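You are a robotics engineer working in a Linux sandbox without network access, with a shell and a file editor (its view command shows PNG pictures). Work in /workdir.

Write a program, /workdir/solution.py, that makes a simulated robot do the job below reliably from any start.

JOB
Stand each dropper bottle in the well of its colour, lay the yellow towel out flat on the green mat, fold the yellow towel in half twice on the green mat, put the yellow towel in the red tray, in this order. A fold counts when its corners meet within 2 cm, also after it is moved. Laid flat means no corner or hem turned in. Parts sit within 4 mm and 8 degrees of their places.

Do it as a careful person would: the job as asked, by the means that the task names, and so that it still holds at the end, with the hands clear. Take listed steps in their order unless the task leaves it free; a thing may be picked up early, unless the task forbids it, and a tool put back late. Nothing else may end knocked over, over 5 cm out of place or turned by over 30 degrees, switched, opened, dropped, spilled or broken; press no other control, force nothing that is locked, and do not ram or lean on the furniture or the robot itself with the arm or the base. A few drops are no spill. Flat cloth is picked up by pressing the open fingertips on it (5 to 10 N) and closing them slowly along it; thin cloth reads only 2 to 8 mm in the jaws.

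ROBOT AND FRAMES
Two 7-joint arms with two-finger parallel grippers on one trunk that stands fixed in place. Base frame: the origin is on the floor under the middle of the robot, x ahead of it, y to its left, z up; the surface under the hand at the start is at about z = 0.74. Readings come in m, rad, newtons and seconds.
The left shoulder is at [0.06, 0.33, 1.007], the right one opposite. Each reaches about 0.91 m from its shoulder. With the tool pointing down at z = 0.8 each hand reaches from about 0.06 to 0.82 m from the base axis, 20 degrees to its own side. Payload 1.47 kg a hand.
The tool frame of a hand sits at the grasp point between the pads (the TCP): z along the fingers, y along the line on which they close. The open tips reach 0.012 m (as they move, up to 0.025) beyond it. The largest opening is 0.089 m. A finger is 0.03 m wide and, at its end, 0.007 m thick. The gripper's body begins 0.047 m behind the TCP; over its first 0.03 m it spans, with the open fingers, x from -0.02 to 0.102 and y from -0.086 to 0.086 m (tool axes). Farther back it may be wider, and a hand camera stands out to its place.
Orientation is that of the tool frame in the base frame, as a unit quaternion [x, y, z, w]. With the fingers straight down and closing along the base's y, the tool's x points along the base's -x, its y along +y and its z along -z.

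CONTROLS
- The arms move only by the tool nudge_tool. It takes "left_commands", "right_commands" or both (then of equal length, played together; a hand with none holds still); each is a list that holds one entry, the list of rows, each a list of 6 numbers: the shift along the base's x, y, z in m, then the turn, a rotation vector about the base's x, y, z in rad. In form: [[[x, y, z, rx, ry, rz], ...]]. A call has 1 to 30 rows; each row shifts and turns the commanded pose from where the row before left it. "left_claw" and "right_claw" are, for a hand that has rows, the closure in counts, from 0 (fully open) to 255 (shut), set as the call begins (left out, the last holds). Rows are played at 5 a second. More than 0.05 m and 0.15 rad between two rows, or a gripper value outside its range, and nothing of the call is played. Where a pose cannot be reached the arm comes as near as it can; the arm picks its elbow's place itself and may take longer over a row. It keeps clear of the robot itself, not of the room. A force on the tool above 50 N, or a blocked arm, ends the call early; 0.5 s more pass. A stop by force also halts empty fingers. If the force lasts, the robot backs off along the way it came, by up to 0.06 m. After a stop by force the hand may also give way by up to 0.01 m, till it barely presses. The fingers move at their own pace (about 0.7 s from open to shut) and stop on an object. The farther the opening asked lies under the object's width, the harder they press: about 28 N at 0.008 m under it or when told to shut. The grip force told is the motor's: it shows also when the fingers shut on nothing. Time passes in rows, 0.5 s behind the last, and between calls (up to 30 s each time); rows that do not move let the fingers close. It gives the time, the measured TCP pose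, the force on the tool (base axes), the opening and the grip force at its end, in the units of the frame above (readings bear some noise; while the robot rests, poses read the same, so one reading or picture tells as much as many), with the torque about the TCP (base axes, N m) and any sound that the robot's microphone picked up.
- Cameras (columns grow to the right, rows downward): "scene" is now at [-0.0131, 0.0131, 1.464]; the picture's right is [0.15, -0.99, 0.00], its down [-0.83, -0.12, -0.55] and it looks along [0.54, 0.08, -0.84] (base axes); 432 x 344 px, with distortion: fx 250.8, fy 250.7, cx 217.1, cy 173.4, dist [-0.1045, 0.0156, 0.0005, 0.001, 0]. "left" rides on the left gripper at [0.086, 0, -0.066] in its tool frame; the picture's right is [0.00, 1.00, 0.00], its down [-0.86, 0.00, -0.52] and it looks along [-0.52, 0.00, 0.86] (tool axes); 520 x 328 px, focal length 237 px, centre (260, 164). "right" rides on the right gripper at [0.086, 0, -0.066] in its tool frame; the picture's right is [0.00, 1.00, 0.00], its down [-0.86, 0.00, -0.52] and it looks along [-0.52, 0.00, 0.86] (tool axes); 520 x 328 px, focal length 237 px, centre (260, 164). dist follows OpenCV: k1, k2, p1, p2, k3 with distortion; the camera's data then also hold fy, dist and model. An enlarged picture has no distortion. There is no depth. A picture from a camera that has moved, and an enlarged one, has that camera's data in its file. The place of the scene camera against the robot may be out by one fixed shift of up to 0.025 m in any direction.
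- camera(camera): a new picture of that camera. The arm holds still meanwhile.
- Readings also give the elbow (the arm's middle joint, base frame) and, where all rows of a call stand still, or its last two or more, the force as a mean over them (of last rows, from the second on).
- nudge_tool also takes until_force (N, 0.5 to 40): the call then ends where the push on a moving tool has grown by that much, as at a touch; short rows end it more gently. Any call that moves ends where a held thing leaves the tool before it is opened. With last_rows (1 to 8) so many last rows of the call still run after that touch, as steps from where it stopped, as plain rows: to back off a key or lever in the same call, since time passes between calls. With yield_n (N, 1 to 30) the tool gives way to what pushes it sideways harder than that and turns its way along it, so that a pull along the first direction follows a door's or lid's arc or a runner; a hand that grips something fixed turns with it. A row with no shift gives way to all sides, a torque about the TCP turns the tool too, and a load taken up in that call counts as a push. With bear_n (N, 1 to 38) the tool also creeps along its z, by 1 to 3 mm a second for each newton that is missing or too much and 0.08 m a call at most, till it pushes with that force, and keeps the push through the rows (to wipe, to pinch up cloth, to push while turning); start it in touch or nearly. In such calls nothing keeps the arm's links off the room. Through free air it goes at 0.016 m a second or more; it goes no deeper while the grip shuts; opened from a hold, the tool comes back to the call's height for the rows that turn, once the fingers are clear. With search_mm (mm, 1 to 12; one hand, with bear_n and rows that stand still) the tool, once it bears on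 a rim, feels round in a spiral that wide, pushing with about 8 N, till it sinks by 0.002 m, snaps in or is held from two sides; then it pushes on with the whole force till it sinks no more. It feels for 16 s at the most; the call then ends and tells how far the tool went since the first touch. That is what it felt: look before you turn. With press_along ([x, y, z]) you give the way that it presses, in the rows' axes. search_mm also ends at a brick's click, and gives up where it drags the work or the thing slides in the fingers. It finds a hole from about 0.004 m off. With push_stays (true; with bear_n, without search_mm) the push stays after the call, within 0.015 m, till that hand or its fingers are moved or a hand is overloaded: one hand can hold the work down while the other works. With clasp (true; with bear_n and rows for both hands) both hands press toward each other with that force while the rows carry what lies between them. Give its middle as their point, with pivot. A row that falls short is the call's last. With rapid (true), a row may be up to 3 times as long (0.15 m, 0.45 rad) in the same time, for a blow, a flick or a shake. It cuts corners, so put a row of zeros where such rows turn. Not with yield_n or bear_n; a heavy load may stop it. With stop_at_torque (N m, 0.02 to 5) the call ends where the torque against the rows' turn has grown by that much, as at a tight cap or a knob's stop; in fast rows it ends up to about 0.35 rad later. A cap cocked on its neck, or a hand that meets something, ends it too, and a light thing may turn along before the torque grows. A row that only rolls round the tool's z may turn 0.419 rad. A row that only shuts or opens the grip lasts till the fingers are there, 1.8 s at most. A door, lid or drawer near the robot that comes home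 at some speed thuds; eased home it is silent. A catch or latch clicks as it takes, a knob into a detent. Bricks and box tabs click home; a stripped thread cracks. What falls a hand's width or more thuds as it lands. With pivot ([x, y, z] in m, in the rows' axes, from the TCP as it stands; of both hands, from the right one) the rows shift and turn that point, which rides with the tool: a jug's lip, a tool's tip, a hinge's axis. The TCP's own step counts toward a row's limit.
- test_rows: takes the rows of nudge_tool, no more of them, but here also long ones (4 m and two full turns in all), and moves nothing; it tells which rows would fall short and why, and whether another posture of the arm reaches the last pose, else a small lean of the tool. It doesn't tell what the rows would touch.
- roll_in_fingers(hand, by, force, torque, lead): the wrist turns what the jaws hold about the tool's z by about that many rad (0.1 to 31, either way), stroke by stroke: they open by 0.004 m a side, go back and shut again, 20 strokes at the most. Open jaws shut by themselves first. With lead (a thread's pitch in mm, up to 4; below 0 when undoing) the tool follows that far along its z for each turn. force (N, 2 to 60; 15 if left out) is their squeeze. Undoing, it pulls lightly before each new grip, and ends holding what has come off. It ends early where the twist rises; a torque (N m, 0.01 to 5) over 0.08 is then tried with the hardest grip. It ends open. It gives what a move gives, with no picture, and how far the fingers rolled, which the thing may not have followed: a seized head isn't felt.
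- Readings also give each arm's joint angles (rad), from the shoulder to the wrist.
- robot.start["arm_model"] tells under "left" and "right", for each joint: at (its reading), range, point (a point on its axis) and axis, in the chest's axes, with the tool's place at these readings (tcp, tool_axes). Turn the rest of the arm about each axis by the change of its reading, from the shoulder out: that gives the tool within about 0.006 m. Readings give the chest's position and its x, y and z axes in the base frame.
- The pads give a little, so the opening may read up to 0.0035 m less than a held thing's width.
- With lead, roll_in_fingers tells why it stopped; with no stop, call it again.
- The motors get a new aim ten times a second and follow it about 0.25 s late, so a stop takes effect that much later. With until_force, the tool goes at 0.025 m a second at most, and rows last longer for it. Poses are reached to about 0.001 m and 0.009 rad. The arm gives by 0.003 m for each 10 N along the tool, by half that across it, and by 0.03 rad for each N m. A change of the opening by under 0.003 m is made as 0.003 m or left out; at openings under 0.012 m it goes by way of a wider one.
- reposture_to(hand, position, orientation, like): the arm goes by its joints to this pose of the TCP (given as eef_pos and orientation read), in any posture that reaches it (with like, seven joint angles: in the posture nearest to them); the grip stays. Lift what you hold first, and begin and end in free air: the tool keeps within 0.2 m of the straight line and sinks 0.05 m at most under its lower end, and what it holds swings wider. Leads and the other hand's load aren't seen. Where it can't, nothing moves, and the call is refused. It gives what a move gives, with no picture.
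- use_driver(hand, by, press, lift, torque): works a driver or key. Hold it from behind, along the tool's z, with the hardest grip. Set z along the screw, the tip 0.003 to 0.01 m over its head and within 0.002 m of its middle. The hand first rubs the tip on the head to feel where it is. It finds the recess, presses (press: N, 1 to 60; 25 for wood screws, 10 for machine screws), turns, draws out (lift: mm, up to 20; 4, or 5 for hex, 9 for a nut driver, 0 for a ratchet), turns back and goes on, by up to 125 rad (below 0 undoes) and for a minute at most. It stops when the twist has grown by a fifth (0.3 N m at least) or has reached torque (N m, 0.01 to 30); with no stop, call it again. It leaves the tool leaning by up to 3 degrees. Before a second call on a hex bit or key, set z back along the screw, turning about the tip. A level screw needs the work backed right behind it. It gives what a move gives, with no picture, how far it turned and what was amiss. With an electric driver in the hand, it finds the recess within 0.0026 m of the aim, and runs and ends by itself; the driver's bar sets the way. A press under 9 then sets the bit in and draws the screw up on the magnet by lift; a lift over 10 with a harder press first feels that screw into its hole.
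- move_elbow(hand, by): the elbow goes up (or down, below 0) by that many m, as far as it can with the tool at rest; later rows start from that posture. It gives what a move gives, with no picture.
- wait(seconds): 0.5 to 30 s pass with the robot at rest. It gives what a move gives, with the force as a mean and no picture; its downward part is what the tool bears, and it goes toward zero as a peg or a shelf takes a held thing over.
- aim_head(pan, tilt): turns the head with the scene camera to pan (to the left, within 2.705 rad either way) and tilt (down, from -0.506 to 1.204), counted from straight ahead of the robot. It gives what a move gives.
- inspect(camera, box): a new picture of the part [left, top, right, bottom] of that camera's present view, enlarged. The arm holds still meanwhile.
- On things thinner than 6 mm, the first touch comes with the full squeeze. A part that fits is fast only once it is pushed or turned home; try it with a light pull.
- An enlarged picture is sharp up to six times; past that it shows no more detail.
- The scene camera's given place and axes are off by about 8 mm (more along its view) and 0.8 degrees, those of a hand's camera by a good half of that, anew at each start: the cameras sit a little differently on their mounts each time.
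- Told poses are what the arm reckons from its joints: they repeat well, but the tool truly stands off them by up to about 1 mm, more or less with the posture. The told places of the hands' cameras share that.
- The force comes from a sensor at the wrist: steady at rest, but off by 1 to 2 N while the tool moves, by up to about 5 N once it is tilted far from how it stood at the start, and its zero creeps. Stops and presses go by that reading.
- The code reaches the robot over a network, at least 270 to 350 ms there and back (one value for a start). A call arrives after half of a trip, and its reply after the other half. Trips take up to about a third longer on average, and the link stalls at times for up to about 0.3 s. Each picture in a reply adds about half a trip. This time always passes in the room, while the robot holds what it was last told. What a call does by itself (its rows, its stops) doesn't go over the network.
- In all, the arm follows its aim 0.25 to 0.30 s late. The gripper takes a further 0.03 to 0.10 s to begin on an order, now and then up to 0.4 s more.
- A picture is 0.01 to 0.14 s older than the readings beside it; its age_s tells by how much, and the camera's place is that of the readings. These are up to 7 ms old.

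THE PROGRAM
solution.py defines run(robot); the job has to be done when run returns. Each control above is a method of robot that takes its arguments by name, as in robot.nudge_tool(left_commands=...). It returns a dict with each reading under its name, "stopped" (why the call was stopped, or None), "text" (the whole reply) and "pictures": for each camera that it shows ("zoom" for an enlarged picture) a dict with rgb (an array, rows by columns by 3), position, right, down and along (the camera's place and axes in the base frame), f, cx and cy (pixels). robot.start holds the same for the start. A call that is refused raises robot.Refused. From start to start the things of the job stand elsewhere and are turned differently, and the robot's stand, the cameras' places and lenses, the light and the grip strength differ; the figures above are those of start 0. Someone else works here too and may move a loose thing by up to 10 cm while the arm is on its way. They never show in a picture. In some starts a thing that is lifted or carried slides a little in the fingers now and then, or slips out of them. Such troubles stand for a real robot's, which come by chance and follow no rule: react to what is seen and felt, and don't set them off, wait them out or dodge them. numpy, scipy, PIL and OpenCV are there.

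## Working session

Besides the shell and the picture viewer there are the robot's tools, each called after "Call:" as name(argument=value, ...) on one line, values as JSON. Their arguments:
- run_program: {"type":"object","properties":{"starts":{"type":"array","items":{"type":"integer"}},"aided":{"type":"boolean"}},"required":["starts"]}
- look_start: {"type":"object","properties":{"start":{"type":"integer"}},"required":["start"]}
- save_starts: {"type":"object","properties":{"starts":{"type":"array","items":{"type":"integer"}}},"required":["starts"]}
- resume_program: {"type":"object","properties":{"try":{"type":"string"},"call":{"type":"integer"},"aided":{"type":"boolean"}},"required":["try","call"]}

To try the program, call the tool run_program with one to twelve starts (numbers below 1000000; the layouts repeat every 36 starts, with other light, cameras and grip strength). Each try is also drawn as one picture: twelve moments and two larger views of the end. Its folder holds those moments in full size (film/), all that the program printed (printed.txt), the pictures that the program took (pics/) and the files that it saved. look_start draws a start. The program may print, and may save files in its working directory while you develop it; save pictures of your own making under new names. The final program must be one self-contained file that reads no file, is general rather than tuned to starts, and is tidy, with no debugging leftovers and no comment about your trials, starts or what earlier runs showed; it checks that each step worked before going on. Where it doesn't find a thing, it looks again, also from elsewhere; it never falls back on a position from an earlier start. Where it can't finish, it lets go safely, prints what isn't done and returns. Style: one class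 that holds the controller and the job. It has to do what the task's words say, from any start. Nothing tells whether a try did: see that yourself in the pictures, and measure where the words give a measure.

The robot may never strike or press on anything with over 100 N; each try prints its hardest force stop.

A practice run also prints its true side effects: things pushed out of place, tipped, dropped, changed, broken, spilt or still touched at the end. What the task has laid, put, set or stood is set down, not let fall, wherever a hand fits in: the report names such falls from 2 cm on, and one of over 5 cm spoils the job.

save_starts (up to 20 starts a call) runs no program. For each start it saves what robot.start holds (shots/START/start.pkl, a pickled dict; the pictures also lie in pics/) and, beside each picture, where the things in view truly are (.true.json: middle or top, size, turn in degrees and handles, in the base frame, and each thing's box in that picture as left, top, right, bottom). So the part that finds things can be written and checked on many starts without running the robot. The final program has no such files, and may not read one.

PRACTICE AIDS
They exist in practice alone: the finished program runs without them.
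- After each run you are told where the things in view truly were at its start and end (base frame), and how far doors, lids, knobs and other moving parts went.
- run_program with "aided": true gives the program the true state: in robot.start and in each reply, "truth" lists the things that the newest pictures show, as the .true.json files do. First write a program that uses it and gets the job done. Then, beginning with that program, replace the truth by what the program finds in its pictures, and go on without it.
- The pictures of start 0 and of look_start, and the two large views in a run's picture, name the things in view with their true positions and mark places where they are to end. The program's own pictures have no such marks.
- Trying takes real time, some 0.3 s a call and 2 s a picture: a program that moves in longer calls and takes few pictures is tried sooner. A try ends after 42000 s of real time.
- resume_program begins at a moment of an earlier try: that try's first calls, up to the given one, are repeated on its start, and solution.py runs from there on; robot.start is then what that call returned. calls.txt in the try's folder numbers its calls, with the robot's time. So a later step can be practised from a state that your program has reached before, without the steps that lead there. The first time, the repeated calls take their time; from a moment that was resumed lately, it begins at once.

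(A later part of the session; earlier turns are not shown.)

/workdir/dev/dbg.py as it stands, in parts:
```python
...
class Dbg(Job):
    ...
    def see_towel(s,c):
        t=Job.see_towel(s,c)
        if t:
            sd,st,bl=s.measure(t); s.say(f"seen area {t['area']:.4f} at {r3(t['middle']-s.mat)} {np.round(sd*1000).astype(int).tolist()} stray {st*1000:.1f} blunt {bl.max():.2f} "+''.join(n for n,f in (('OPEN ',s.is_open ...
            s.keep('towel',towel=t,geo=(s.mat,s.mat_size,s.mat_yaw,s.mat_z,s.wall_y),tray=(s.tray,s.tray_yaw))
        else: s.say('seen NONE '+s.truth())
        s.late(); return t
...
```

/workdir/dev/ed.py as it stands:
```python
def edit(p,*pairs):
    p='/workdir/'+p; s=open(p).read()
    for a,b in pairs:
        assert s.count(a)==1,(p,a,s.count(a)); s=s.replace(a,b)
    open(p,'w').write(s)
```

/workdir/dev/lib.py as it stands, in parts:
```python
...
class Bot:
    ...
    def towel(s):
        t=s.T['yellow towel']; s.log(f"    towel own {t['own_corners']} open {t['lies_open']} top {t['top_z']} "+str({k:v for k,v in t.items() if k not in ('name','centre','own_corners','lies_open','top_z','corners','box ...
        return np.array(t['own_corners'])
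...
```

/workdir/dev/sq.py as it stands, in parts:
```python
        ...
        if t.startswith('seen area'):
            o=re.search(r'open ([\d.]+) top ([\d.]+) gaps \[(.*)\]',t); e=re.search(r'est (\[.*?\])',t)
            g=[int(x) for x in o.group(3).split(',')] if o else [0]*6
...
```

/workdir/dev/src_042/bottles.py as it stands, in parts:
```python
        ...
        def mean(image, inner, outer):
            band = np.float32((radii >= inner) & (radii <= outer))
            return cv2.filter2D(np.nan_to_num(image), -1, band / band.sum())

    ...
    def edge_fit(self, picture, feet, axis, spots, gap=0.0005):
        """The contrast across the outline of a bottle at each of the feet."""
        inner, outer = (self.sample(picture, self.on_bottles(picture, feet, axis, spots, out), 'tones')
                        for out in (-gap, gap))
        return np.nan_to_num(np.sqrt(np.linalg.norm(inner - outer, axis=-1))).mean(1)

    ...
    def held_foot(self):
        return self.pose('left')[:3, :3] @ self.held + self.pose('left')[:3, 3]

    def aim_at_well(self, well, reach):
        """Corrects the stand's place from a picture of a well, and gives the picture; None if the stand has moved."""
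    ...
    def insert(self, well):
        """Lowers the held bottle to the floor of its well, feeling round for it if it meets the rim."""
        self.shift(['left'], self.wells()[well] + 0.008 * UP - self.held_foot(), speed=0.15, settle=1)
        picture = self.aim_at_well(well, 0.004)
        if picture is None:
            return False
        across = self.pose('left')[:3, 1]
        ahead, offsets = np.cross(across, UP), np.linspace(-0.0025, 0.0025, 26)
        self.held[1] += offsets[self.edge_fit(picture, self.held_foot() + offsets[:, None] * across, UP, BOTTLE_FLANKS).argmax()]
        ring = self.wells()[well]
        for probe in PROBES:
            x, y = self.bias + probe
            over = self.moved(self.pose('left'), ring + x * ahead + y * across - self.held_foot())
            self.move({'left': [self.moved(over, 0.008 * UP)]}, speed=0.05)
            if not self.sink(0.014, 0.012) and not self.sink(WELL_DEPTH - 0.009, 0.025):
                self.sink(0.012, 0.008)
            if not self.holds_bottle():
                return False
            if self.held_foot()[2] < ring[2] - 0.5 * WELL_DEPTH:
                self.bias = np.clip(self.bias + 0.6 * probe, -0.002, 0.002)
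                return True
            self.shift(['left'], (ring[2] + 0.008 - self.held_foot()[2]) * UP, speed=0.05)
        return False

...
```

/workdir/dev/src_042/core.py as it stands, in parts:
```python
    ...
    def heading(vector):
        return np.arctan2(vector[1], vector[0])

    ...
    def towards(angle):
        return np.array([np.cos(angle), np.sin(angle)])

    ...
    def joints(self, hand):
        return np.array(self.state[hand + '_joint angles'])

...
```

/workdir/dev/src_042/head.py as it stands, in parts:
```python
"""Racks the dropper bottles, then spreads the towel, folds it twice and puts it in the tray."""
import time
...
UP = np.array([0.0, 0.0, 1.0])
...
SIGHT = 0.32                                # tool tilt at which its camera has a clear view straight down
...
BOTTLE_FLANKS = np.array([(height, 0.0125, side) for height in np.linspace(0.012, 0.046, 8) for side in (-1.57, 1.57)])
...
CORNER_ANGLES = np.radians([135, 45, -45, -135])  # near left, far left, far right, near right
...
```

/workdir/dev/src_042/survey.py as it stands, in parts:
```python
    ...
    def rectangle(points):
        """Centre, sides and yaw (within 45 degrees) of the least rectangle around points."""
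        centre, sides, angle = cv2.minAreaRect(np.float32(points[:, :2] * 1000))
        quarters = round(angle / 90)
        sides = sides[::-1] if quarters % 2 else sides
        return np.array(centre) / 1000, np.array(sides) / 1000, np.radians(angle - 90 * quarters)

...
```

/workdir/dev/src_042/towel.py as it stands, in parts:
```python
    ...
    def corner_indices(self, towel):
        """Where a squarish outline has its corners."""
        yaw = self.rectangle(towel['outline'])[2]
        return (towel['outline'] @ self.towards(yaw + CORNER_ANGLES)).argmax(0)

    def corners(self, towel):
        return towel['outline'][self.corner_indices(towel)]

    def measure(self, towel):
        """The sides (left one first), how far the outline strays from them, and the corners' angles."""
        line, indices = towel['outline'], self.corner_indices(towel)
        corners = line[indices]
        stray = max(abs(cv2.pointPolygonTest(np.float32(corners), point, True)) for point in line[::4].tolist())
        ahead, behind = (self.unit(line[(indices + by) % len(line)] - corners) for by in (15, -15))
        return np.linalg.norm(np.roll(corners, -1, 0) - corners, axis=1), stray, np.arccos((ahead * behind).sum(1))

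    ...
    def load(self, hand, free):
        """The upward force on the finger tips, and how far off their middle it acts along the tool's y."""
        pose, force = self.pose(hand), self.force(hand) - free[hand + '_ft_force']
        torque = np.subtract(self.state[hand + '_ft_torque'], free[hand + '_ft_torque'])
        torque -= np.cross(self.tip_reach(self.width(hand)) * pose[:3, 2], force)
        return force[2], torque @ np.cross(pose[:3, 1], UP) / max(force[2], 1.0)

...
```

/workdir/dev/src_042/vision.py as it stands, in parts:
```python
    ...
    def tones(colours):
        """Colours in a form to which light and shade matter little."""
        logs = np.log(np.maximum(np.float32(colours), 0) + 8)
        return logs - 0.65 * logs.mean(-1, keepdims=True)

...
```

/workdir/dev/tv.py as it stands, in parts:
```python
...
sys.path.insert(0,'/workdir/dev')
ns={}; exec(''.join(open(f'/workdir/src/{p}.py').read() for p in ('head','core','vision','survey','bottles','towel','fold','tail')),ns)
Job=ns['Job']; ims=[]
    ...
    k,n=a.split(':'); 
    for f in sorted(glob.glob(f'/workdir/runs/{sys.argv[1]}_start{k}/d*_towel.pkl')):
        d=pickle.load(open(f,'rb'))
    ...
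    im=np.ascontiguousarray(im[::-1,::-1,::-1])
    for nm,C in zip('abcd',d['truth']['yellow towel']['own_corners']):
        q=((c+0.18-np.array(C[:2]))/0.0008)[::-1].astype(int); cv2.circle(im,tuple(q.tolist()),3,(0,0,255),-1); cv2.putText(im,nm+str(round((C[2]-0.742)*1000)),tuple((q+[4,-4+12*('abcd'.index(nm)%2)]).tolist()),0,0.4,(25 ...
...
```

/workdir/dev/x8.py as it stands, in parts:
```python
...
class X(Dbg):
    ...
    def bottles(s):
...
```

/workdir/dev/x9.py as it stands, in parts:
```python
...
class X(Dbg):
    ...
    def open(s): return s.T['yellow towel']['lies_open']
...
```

```bash
cd /workdir; sed -n '/def edge_fit/,/^$/p' src/bottles.py src/vision.py; sed -n '/def on_bottle/,/^$/p;/def bottle_points/,/^$/p' src/bottles.py; sed -n '/def bottle_plan/,/def held_foot/p' src/bottles.py | head -75; cat > dev/ti.py <<'EOF'
import sys,glob,re,numpy as np
from numpy import array
for run in sorted(glob.glob('/workdir/runs/037_start*')+glob.glob('/workdir/runs/042_start*')):
    log=open(run+'/log.txt').read().split('\n')
    try: J={t[0]:t for t in (eval(l.replace('np.float64','')) for l in open(run+'/joints.txt'))}
    except Exception as e: continue
    tilt=None
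    for i,l in enumerate(log):
        m=re.search(r'aim (\w+) err .* tilt ([\d.]+)',l)
        if m: name,tilt=m.group(1),float(m.group(2))
        m=re.match(r'\[(\d+) .*well shift .*foot-true (\[.*?\])',l)
        if m and 'NONE' not in l:
            n=int(m.group(1)); k=0
            for l2 in log[i+1:]:
                if 'touch after' in l2: k+='/14' in l2
                elif l2.startswith('['): break
            if (tilt>0.2 or k>1) and n+1 in J: print(run[-11:],name,tilt,'foot-true',m.group(2),'step',J[n+1][3]['left_commands'][1][:2],'misses',k)
EOF
python3 dev/ti.py
```

```text
    def edge_fit(self, picture, feet, axis, spots, gap=0.0005):
        """The contrast across the outline of a bottle at each of the feet."""
        inner, outer = (self.sample(picture, self.on_bottles(picture, feet, axis, spots, out), 'tones')
                        for out in (-gap, gap))
        return np.nan_to_num(np.sqrt(np.linalg.norm(inner - outer, axis=-1))).mean(1)

    def on_bottles(self, picture, feet, axis, spots, out=0.0):
        """Spots (height, radius, angle) on bottles with these feet and this axis, moved outwards by out."""
        sight = self.eye(picture)[:3, 3] - feet
        front = self.unit(sight - np.outer(sight @ axis, axis))[:, None]
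        heights, radii, angles = np.reshape(spots, (-1, 3)).T[..., None]
        radial = np.cos(angles) * front + np.sin(angles) * np.cross(axis, front)
        return feet[:, None] + (heights - 0.7 * out * (heights == 0)) * axis + (radii + out) * radial

    def bottle_plan(self, well):
        """Plans to lift a bottle by its cap and to lower it into its well."""
        foot, seat, height = self.feet[well], self.seats()[well], self.headroom(well)

        def easiest(place, tilt, yaws, count):
            rooms = self.hand_room([self.cap_pose(place, yaw, tilt) for yaw in yaws], CAP_OPENING, well)
            return sorted(zip(self.squeeze(rooms, 0.0015, 0.005) + 0.15 * np.abs(yaws), yaws))[:count]

        for tilts, spacing, picks, drops in (((0.0, 0.25, 0.5), 30, 7, 2), ((-0.4, -0.2, 0.12, 0.38, 0.6), 20, 12, 7)):
            paths, costs = [], []
            for tilt in tilts:
                for (pick_cost, pick), (drop_cost, drop) in product(
                        easiest(foot, tilt, np.radians(np.arange(-180, 180, spacing)), picks),
                        easiest(seat, tilt, np.radians([0, 40, -40, 80, -80, -105, -130]), drops)):
                    paths.append([self.cap_pose(foot, pick, tilt, height - 0.04), self.cap_pose(foot, pick, tilt),
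                                  self.cap_pose(foot, pick, tilt, height),
                                  self.cap_pose(seat, drop, tilt, height - seat[2] + self.table_z),
                                  self.cap_pose(seat, drop, tilt)])
                    costs.append(pick_cost + drop_cost + 1.5 * abs(tilt))
            plan = self.plan({'left': (paths, costs)})
            if plan:
                return plan
        return None

    def is_bottle(self, well, fits, least=0.2):
        """Whether the best of these fits is good enough for the bottle of a well, and not rather another's."""
        best = fits[fits[:, well].argmax()]
        return best[well] > max(least, 0.8 * np.delete(best, list(self.racked)).max())

    def aim_at_bottle(self, well):
        """The exact foot of a bottle below the hand; None if it is no longer there."""
        foot = self.feet[well]
        picture = self.enlarge('left', foot + np.array(list(product((-0.036, 0.036), (-0.036, 0.036), (0, 0.08)))))
        feet = self.bottles_at(self.grid(foot, 0.018, 0.001, 0).reshape(-1, 3), UP)
        fits = self.bottle_fit(picture, feet)
        if not self.is_bottle(well, fits):
            return None
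        spots = np.r_[BOTTLE_TOP, BOTTLE_FLANKS]
        foot = feet[np.argmax(fits[:, well] + 2 * self.edge_fit(picture, feet, UP, spots, 0.001))]
        feet = self.grid(foot, 0.002, 0.0001, foot[2]).reshape(-1, 3)
        return feet[self.edge_fit(picture, feet, UP, spots, 0.0004).argmax()]

    def holds_bottle(self):
        return self.width('left') > 0.012 and self.held is not None and self.state['left_grip_force'] > 5

    def held_foot(self):
037_start20 red 0.5 foot-true [-0.9, 1.4, -2.0] step [-0.0, -0.0] misses 0
037_start20 green 0.25 foot-true [0.3, 0.3, -2.8] step [0.0, -0.0] misses 0
037_start20 black 0.5 foot-true [-0.3, 1.8, -1.8] step [0.001, -0.003] misses 13
037_start20 purple 0.0 foot-true [-1.2, 0.7, -1.7] step [0.001, -0.0] misses 13
037_start20 yellow 0.25 foot-true [-0.6, 0.6, -2.2] step [-0.001, 0.001] misses 0
037_start20 brown 0.5 foot-true [-4.4, -0.0, -2.6] step [0.0, -0.001] misses 1
037_start20 orange 0.25 foot-true [-0.6, 0.6, -2.2] step [-0.001, 0.0] misses 0
037_start20 teal 0.26 foot-true [-0.5, 0.6, -1.9] step [-0.001, 0.001] misses 0
037_start26 green 0.25 foot-true [0.4, -0.3, -0.3] step [0.001, -0.0] misses 0
037_start26 black 0.4 foot-true [-0.2, 1.8, -0.3] step [0.001, 0.001] misses 1
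037_start26 yellow 0.25 foot-true [-1.5, 0.3, -0.1] step [-0.0, 0.0] misses 0
037_start26 orange 0.25 foot-true [-1.3, -0.1, -0.5] step [-0.002, 0.0] misses 0
037_start26 teal 0.25 foot-true [-1.0, -0.1, 0.1] step [-0.002, 0.001] misses 0
037_start26 red 0.25 foot-true [-0.6, 0.1, -0.4] step [-0.001, 0.001] misses 0
037_start28 blue 0.5 foot-true [-0.3, -0.7, -1.4] step [-0.0, 0.002] misses 3
037_start28 white 0.5 foot-true [-0.5, 0.2, -1.1] step [-0.001, -0.003] misses 6
037_start28 green 0.24 foot-true [-1.0, -0.4, -1.6] step [-0.002, 0.0] misses 0
037_start28 yellow 0.25 foot-true [-1.6, -1.4, -1.4] step [-0.002, -0.0] misses 0
037_start28 orange 0.25 foot-true [-1.0, -1.2, -1.0] step [-0.001, 0.0] misses 0
037_start28 teal 0.25 foot-true [-1.8, -0.4, -1.6] step [-0.002, 0.0] misses 0
037_start28 red 0.25 foot-true [-1.4, -0.5, -1.7] step [-0.001, 0.0] misses 0
037_start31 teal 0.5 foot-true [0.0, 0.1, -2.5] step [0.0, -0.004] misses 4
037_start31 green 0.25 foot-true [-0.2, -0.8, -2.5] step [-0.001, 0.001] misses 0
037_start31 yellow 0.25 foot-true [-1.0, -0.4, -3.0] step [-0.0, 0.001] misses 0
037_start31 orange 0.25 foot-true [-1.2, -0.8, -3.2] step [0.0, -0.001] misses 0
037_start31 red 0.25 foot-true [-0.8, -1.2, -2.4] step [0.001, 0.001] misses 0
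037_start32 blue 0.24 foot-true [-1.2, 0.0, -1.3] step [0.001, 0.0] misses 0
037_start32 red 0.5 foot-true [-0.4, 0.6, -1.6] step [-0.001, -0.002] misses 6
037_start34 purple 0.49 foot-true [-2.1, 0.8, 0.2] step [0.001, -0.001] misses 4
037_start34 pink 0.0 foot-true [-1.1, -0.0, 0.6] step [-0.001, 0.002] misses 2
037_start34 green 0.0 foot-true [-1.3, 0.2, 0.6] step [0.0, 0.002] misses 3
037_start34 orange 0.26 foot-true [-1.2, 0.0, 0.0] step [-0.001, 0.001] misses 0
037_start34 red 0.4 foot-true [-0.9, 1.0, 0.7] step [0.001, 0.001] misses 0
037_start39 red 0.49 foot-true [-3.2, -1.6, 1.0] step [0.001, 0.002] misses 9
037_start39 white 0.0 foot-true [-1.6, 0.1, 0.8] step [-0.0, -0.001] misses 4
037_start39 pink 0.0 foot-true [-0.2, -0.6, 1.1] step [0.0, -0.001] misses 2
037_start39 yellow 0.0 foot-true [0.1, 0.1, 0.4] step [-0.0, -0.001] misses 6
037_start40 green 0.49 foot-true [1.5, -0.2, -0.5] step [-0.0, 0.002] misses 0
037_start40 white 0.4 foot-true [0.2, 2.1, 0.1] step [-0.001, -0.002] misses 0
037_start40 pink 0.26 foot-true [0.5, -0.4, -0.2] step [0.0, 0.0] misses 0
037_start40 black 0.25 foot-true [0.9, -0.2, -0.7] step [0.002, 0.0] misses 0
037_start40 purple 0.25 foot-true [0.2, -0.0, -2.4] step [-0.0, -0.001] misses 0
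037_start40 yellow 0.5 foot-true [1.1, -0.0, -0.8] step [-0.0, 0.002] misses 0
037_start40 brown 0.25 foot-true [0.5, -0.1, -1.0] step [-0.0, 0.0] misses 0
037_start40 blue 0.25 foot-true [-0.9, -0.5, -0.8] step [0.001, 0.0] misses 0
037_start40 orange 0.5 foot-true [0.8, 0.3, -0.7] step [0.0, -0.002] misses 0
037_start40 teal 0.5 foot-true [0.9, -0.6, -0.3] step [0.0, 0.002] misses 3
037_start40 red 0.51 foot-true [0.6, -0.1, -0.4] step [-0.001, 0.001] misses 0
037_start41 white 0.25 foot-true [0.3, 0.8, -0.5] step [-0.0, 0.001] misses 0
037_start41 yellow 0.01 foot-true [-1.6, 0.8, -1.8] step [0.0, -0.0] misses 3
037_start41 blue 0.01 foot-true [-2.2, 0.6, -1.0] step [-0.0, -0.001] misses 13
037_start41 blue 0.01 foot-true [-0.8, 1.2, -0.2] step [-0.0, 0.0] misses 4
037_start41 orange 0.5 foot-true [0.5, 0.3, 0.8] step [-0.001, -0.001] misses 0
037_start49 pink 0.25 foot-true [-1.2, -0.1, -0.9] step [-0.001, -0.001] misses 0
037_start49 green 0.5 foot-true [0.1, -0.2, -0.3] step [-0.001, 0.002] misses 11
037_start49 black 0.5 foot-true [0.7, -0.8, 0.1] step [0.0, 0.001] misses 0
037_start49 purple 0.25 foot-true [0.6, -0.4, -0.3] step [0.0, -0.003] misses 6
037_start49 yellow 0.5 foot-true [0.7, 0.4, -0.2] step [0.001, 0.0] misses 0
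037_start49 brown 0.26 foot-true [0.2, -0.6, -0.7] step [0.0, -0.002] misses 1
037_start49 blue 0.25 foot-true [-0.4, -0.2, 0.3] step [-0.001, -0.001] misses 0
037_start49 orange 0.49 foot-true [-1.5, -0.3, -0.3] step [-0.001, 0.001] misses 1
037_start49 teal 0.26 foot-true [-0.1, 0.2, -0.1] step [-0.002, -0.001] misses 2
037_start49 red 0.5 foot-true [-1.1, -0.3, -0.7] step [-0.001, 0.002] misses 0
037_start54 white 0.25 foot-true [-1.0, 0.0, -1.0] step [0.0, 0.001] misses 0
037_start54 orange 0.5 foot-true [-0.5, 0.3, -0.9] step [0.001, 0.001] misses 0
037_start54 pink 0.5 foot-true [-0.2, -0.6, -1.1] step [-0.001, 0.001] misses 3
037_start54 green 0.5 foot-true [-0.8, 0.2, -1.3] step [-0.002, 0.0] misses 0
037_start54 black 0.25 foot-true [-0.6, 0.3, -1.7] step [-0.0, -0.001] misses 0
037_start54 purple 0.5 foot-true [-0.7, -0.7, -0.8] step [-0.001, 0.001] misses 0
037_start54 yellow 0.51 foot-true [0.2, -0.3, -1.1] step [-0.001, 0.001] misses 0
037_start54 brown 0.5 foot-true [-0.3, -0.4, -1.4] step [-0.0, 0.001] misses 0
037_start54 blue 0.51 foot-true [0.5, -0.5, -0.4] step [-0.001, -0.003] misses 12
037_start54 teal 0.5 foot-true [-0.6, -0.3, -0.1] step [-0.0, 0.003] misses 3
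037_start54 red 0.5 foot-true [-0.4, -0.1, -1.0] step [0.0, -0.002] misses 4
037_start60 black 0.5 foot-true [1.2, -0.4, 0.8] step [-0.0, 0.0] misses 0
037_start60 blue 0.5 foot-true [-0.9, 0.0, 1.4] step [-0.001, 0.001] misses 0
037_start60 orange 0.5 foot-true [0.1, -0.4, 1.6] step [-0.001, -0.0] misses 0
042_start34 purple 0.49 foot-true [-0.8, 0.3, 1.5] step [0.001, -0.002] misses 6
042_start34 green 0.0 foot-true [-0.9, -0.3, 0.7] step [0.001, 0.001] misses 2
042_start34 orange 0.25 foot-true [-0.8, -0.3, 0.8] step [-0.001, 0.002] misses 0
042_start34 teal 0.0 foot-true [-0.8, 0.0, 1.2] step [-0.0, 0.001] misses 5
042_start34 red 0.4 foot-true [-0.6, 1.5, 1.2] step [0.002, -0.001] misses 1
042_start60 black 0.5 foot-true [0.6, -0.4, 1.2] step [0.0, 0.003] misses 13
042_start60 blue 0.49 foot-true [0.3, -0.8, 1.0] step [-0.002, 0.003] misses 13
042_start60 orange 0.5 foot-true [1.6, -0.6, 0.5] step [-0.0, -0.001] misses 13
```

```bash
cd /workdir; cat > dev/ti2.py <<'EOF'
import sys,glob,re,pickle,numpy as np
ns={}; exec(''.join(open(f'/workdir/src/{p}.py').read() for p in ('head','core','vision','survey','bottles','towel','fold','tail')),ns)
Job=ns['Job']; UP=ns['UP']; rows=[]
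for run in sorted(glob.glob('/workdir/runs/037_start*')+glob.glob('/workdir/runs/042_start*')):
    ev={}
    for l in open(run+'/log.txt'):
        m=re.search(r'aim (\w+) err .* tilt ([\d.]+)',l)
        if m: name=m.group(1)
        m=re.match(r'\[(\d+) .*well shift .*foot-true (\[.*?\]) tilt (\d+)',l)
        if m and 'NONE' not in l: ev[int(m.group(1))]=(name,np.array(eval(m.group(2)))/1000,int(m.group(3)))
    for f in sorted(glob.glob(run+'/d*_zoom.pkl')):
        d=pickle.load(open(f,'rb'))
        if d['n'] not in ev: continue
        name,err,tl=ev[d['n']]
        j=Job.__new__(Job); j.mount=d['mount']; j.state=d['state']; p=dict(d['pic'])
        if 'tones' not in p: p['tones']=j.tones(p['rgb']) if hasattr(j,'tones') else None
        c=np.array(d['truth'][name+' dropper bottle']['centre']); foot=c+err-0.0385*UP
        pose=j.pose('left'); across=pose[:3,1]; offs=np.linspace(-0.0025,0.0025,26)
        fit=j.edge_fit(p,foot+offs[:,None]*across,UP,ns['BOTTLE_FLANKS'])
        rows.append((run[-11:],name,np.arcsin(pose[2,0]),err@across*1000,offs[fit.argmax()]*1000,fit))
pickle.dump(rows,open('/workdir/dev/ti2.pkl','wb'))
T=np.array([r[2:5] for r in rows])
for lo,hi in ((-1,-.45),(-.45,-.3),(-.3,-.1),(-.1,.1),(.1,.3),(.3,.45),(.45,1)):
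    s=(T[:,0]>=lo)&(T[:,0]<hi)
    if s.any(): a,b=T[s,1],T[s,1]+T[s,2]; print(lo,hi,s.sum(),'before rms %.2f >1.2: %d'%(np.sqrt((a**2).mean()),(abs(a)>1.2).sum()),'after rms %.2f >1.2: %d'%(np.sqrt((b**2).mean()),(abs(b)>1.2).sum()),'mean corr %.2f'%T[s,2].mean())
EOF
grep -n "tones" src/vision.py | head; python3 dev/ti2.py
```

```text
14:        return dict(picture, told=told, camera=camera, tones=self.tones(picture['rgb']))
37:        """The picture's colours or tones at points in space; NaN where it does not show them."""
46:    def tones(colours):
-0.45 -0.3 4 before rms 0.77 >1.2: 0 after rms 1.56 >1.2: 2 mean corr 0.35
-0.1 0.1 84 before rms 0.50 >1.2: 2 after rms 0.55 >1.2: 2 mean corr 0.32
0.1 0.3 34 before rms 0.54 >1.2: 2 after rms 0.60 >1.2: 1 mean corr 0.17
0.45 1 36 before rms 0.62 >1.2: 3 after rms 2.27 >1.2: 33 mean corr 0.84
```

```bash
cd /workdir; cat > dev/ti3.py <<'EOF'
import re,pickle,glob,numpy as np
src=open('/workdir/dev/ti2.py').read().split('pickle.dump(rows')[0]
src=src.replace("ev[int(m.group(1))]=(name,np.array(eval(m.group(2)))/1000,int(m.group(3)))","ev[int(m.group(1))]=(name,np.array(eval(m.group(2)))/1000,np.array(eval(re.search(r'shift (\\[.*?\\])',l).group(1)))/1000)")
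src=src.replace("rows.append((run[-11:],name,np.arcsin(pose[2,0]),err@across*1000,offs[fit.argmax()]*1000,fit))",
"true=np.array(d['truth']['bottle stand']['centre'][:2]); re_=np.r_[d['stand'][:2]+tl-true,0]; rows.append((run[-11:],name,np.arcsin(pose[2,0]),(err-re_)@across*1000,offs[fit.argmax()]*1000,(err-re_)@np.cross(across,UP)*1000))")
exec(src)
T=np.array([r[2:6] for r in rows]); T=T[np.abs(T[:,1])<8]
for lo,hi in ((-.45,-.3),(-.1,.1),(.1,.3),(.45,1)):
    s=(T[:,0]>=lo)&(T[:,0]<hi); a,b,c=T[s,1],T[s,1]+T[s,2],T[s,3]
    print(lo,hi,s.sum(),'before mean %.2f sd %.2f >1.2: %d'%(a.mean(),a.std(),(abs(a)>1.2).sum()),'| after mean %.2f sd %.2f >1.2: %d'%(b.mean(),b.std(),(abs(b)>1.2).sum()),'| half >1.2: %d'%(abs((a+b)/2)>1.2).sum(),'| ahead mean %.2f sd %.2f'%(c.mean(),c.std()))
EOF
python3 dev/ti3.py
```

```text
-0.45 -0.3 4 before mean 0.00 sd 0.97 >1.2: 1 | after mean 0.35 sd 0.43 >1.2: 0 | half >1.2: 1 | ahead mean 1.47 sd 0.32
-0.1 0.1 84 before mean -0.51 sd 0.49 >1.2: 7 | after mean -0.19 sd 0.37 >1.2: 0 | half >1.2: 1 | ahead mean 0.73 sd 0.56
0.1 0.3 34 before mean -0.27 sd 0.66 >1.2: 3 | after mean -0.10 sd 0.39 >1.2: 0 | half >1.2: 0 | ahead mean 0.38 sd 0.54
0.45 1 36 before mean -0.18 sd 0.66 >1.2: 5 | after mean 0.67 sd 2.09 >1.2: 31 | half >1.2: 14 | ahead mean 0.25 sd 1.11
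```

```bash
cd /workdir; python3 - <<'EOF'
import sys; sys.path.insert(0,'dev')
from ed import edit
edit('src/bottles.py',("""        picture = self.aim_at_well(well, 0.004)
        if picture is None:
            return False
        across = self.pose('left')[:3, 1]
        ahead, offsets = np.cross(across, UP), np.linspace(-0.0025, 0.0025, 26)
        self.held[1] += offsets[self.edge_fit(picture, self.held_foot() + offsets[:, None] * across, UP, BOTTLE_FLANKS).argmax()]
""","""        picture = self.aim_at_well(well, 0.004)
        if picture is None:
            return False
        across = self.pose('left')[:3, 1]
        ahead, offsets = np.cross(across, UP), np.linspace(-0.0025, 0.0025, 26)
        if self.pose('left')[2, 0] < SIGHT:  # from higher up the camera does not see the bottle's flanks
            feet = self.held_foot() + offsets[:, None] * across
            self.held[1] += offsets[self.edge_fit(picture, feet, UP, BOTTLE_FLANKS).argmax()]
"""))
edit('src/towel.py',('''        """Where a squarish outline has its corners."""
        yaw = self.rectangle(towel['outline'])[2]
        return (towel['outline'] @ self.towards(yaw + CORNER_ANGLES)).argmax(0)''','''        """Where a roughly oblong outline has its corners: farthest out along its diagonals."""
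        _, sides, yaw = self.rectangle(towel['outline'])
        diagonals = self.heading(sides[:, None] * self.towards(CORNER_ANGLES))
        return (towel['outline'] @ self.towards(yaw + diagonals)).argmax(0)'''))
EOF
cat > dev/th.py <<'EOF'
import sys,glob,re,pickle,numpy as np
ns={}; exec(''.join(open(f'/workdir/src/{p}.py').read() for p in ('head','core','vision','survey','bottles','towel','fold','tail')),ns)
Job=ns['Job']
for run in sorted(sum((glob.glob(f'/workdir/runs/{r}_start*') for r in ('028','037','040','042')),[])):
    L=open(run+'/log.txt').read().split('\n'); want={}; 
    for i,l in enumerate(L):
        if 'FOLD1' in l:
            nx=[x for x in L[i:] if 'seen area' in x][:2]
            if nx: 
                after=[x for x in L[L.index(nx[0])+1:] if x.startswith('[')][:1]
                want[int(nx[0][1:].split()[0])]=(re.search(r'est \[.*?\]',nx[0]), re.search(r'gaps \[(.*)\]',nx[-1]).group(1).split(',')[-1] if after and 'FOLD2' in after[0] and len(nx)>1 else '-')
    for f in sorted(glob.glob(run+'/d*_towel.pkl')):
        d=pickle.load(open(f,'rb'))
        if d['n'] not in want: continue
        t=d['towel']; j=Job.__new__(Job); C=np.array(d['truth']['yellow towel']['own_corners']); g=np.sort(np.linalg.norm(C[:,None]-C,axis=2)[np.triu_indices(4,1)])[:2]
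        s,st,_=j.measure(t); r=j.rectangle(t['outline'])[1]; e=want[d['n']][0]
        print(run[-11:].replace('_start',':').strip('/s'),np.round(s*1000).astype(int),round(st*1000),np.round(r*1000).astype(int),'%.4f %.3f'%(t['area'],t['area']/r.prod()),e.group(0)[4:] if e else '',np.round(g*1000).astype(int),want[d['n']][1])
EOF
python3 dev/th.py
```

```text
028:0 [139 298 146 300] 7 [151 301] 0.0447 0.982  [ 2 21]  25
028:1 [143 302 143 301] 6 [152 304] 0.0452 0.978  [3 5]  12
028:17 [141 300 141 302] 8 [151 303] 0.0444 0.970  [4 5]  20
028:18 [145 298 145 297] 5 [153 300] 0.0447 0.977  [3 4]  15
028:22 [141 301 139 301] 6 [149 304] 0.0444 0.981  [6 9]  19
028:24 [145 297 144 302] 4 [149 303] 0.0447 0.991  [3 7]  19
028:4 [143 299 145 300] 4 [152 304] 0.0449 0.975  [ 4 12]  15
037:20 [143 303 140 297] 7 [151 305] 0.0447 0.969 [4, 11] [6 8]  16
037:20 [140 302 140 301] 6 [149 304] 0.0447 0.987 [5, 7] [4 9]  57
037:26 [144 300 144 302] 5 [152 303] 0.0451 0.981 [5, 3] [2 7]  15
037:28 [144 300 146 299] 4 [151 301] 0.0446 0.982 [3, 5] [5 7]  21
037:31 [139 296 144 302] 6 [150 303] 0.0442 0.970 [5, 3] [3 7]  183
037:32 [142 301 143 301] 6 [151 303] 0.0451 0.985 [11, 5] [ 2 16]  27
037:40 [142 298 144 297] 7 [152 301] 0.0446 0.971 [10, 3] [2 8]  193
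037:41 [141 301 140 301] 7 [151 302] 0.0446 0.977 [7, 4] [ 3 13]  24
037:49 [143 301 143 297] 7 [151 302] 0.0446 0.974 [3, 8] [3 8]  23
037:49 [127 300 144 301] 15 [151 303] 0.0445 0.973 [5, 8] [ 2 20] -
037:54 [141 298 140 300] 9 [152 303] 0.0445 0.967 [4, 4] [ 2 12]  54
040:1 [145 298 141 296] 7 [153 301] 0.0442 0.961 [3, 8] [3 7]  22
040:19 [142 298 144 303] 5 [152 305] 0.0444 0.959 [2, 6] [ 6 20]  22
040:30 [142 301 143 301] 7 [152 303] 0.0450 0.975 [8, 3] [3 7]  20
040:4 [141 307 125 300] 18 [151 308] 0.0449 0.964 [15, 22] [14 20] -
040:5 [143 298 141 301] 6 [150 305] 0.0443 0.969 [3, 3] [12 12]  28
040:7 [143 296 142 297] 8 [154 301] 0.0446 0.966 [3, 7] [1 5]  20
042:0 [144 300 145 297] 5 [152 301] 0.0446 0.973 [3, 3] [3 7]  15
042:11 [123 294 139 304] 17 [149 305] 0.0442 0.970 [3, 5] [3 3] -
042:11 [124 302 137 306] 16 [150 308] 0.0452 0.982 [21, 12] [ 9 17] -
042:14 [143 302 137 302] 8 [150 304] 0.0442 0.968 [3, 9] [5 9]  17
042:18 [136 301 142 301] 12 [152 304] 0.0446 0.968 [19, 3] [13 19] -
042:2 [143 299 136 304] 9 [152 305] 0.0451 0.978 [3, 13] [5 9]  78
042:34 [139 297 138 300] 9 [150 301] 0.0442 0.978 [5, 9] [1 7]  16
042:6 [145 298 146 299] 5 [152 301] 0.0451 0.984 [2, 4] [5 6]  15
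042:7 [125 306 126 300] 17 [149 307] 0.0437 0.953 [12, 2] [ 9 10] -
042:9 [143 296 142 299] 6 [151 301] 0.0446 0.981 [4, 4] [ 2 11]  19
```

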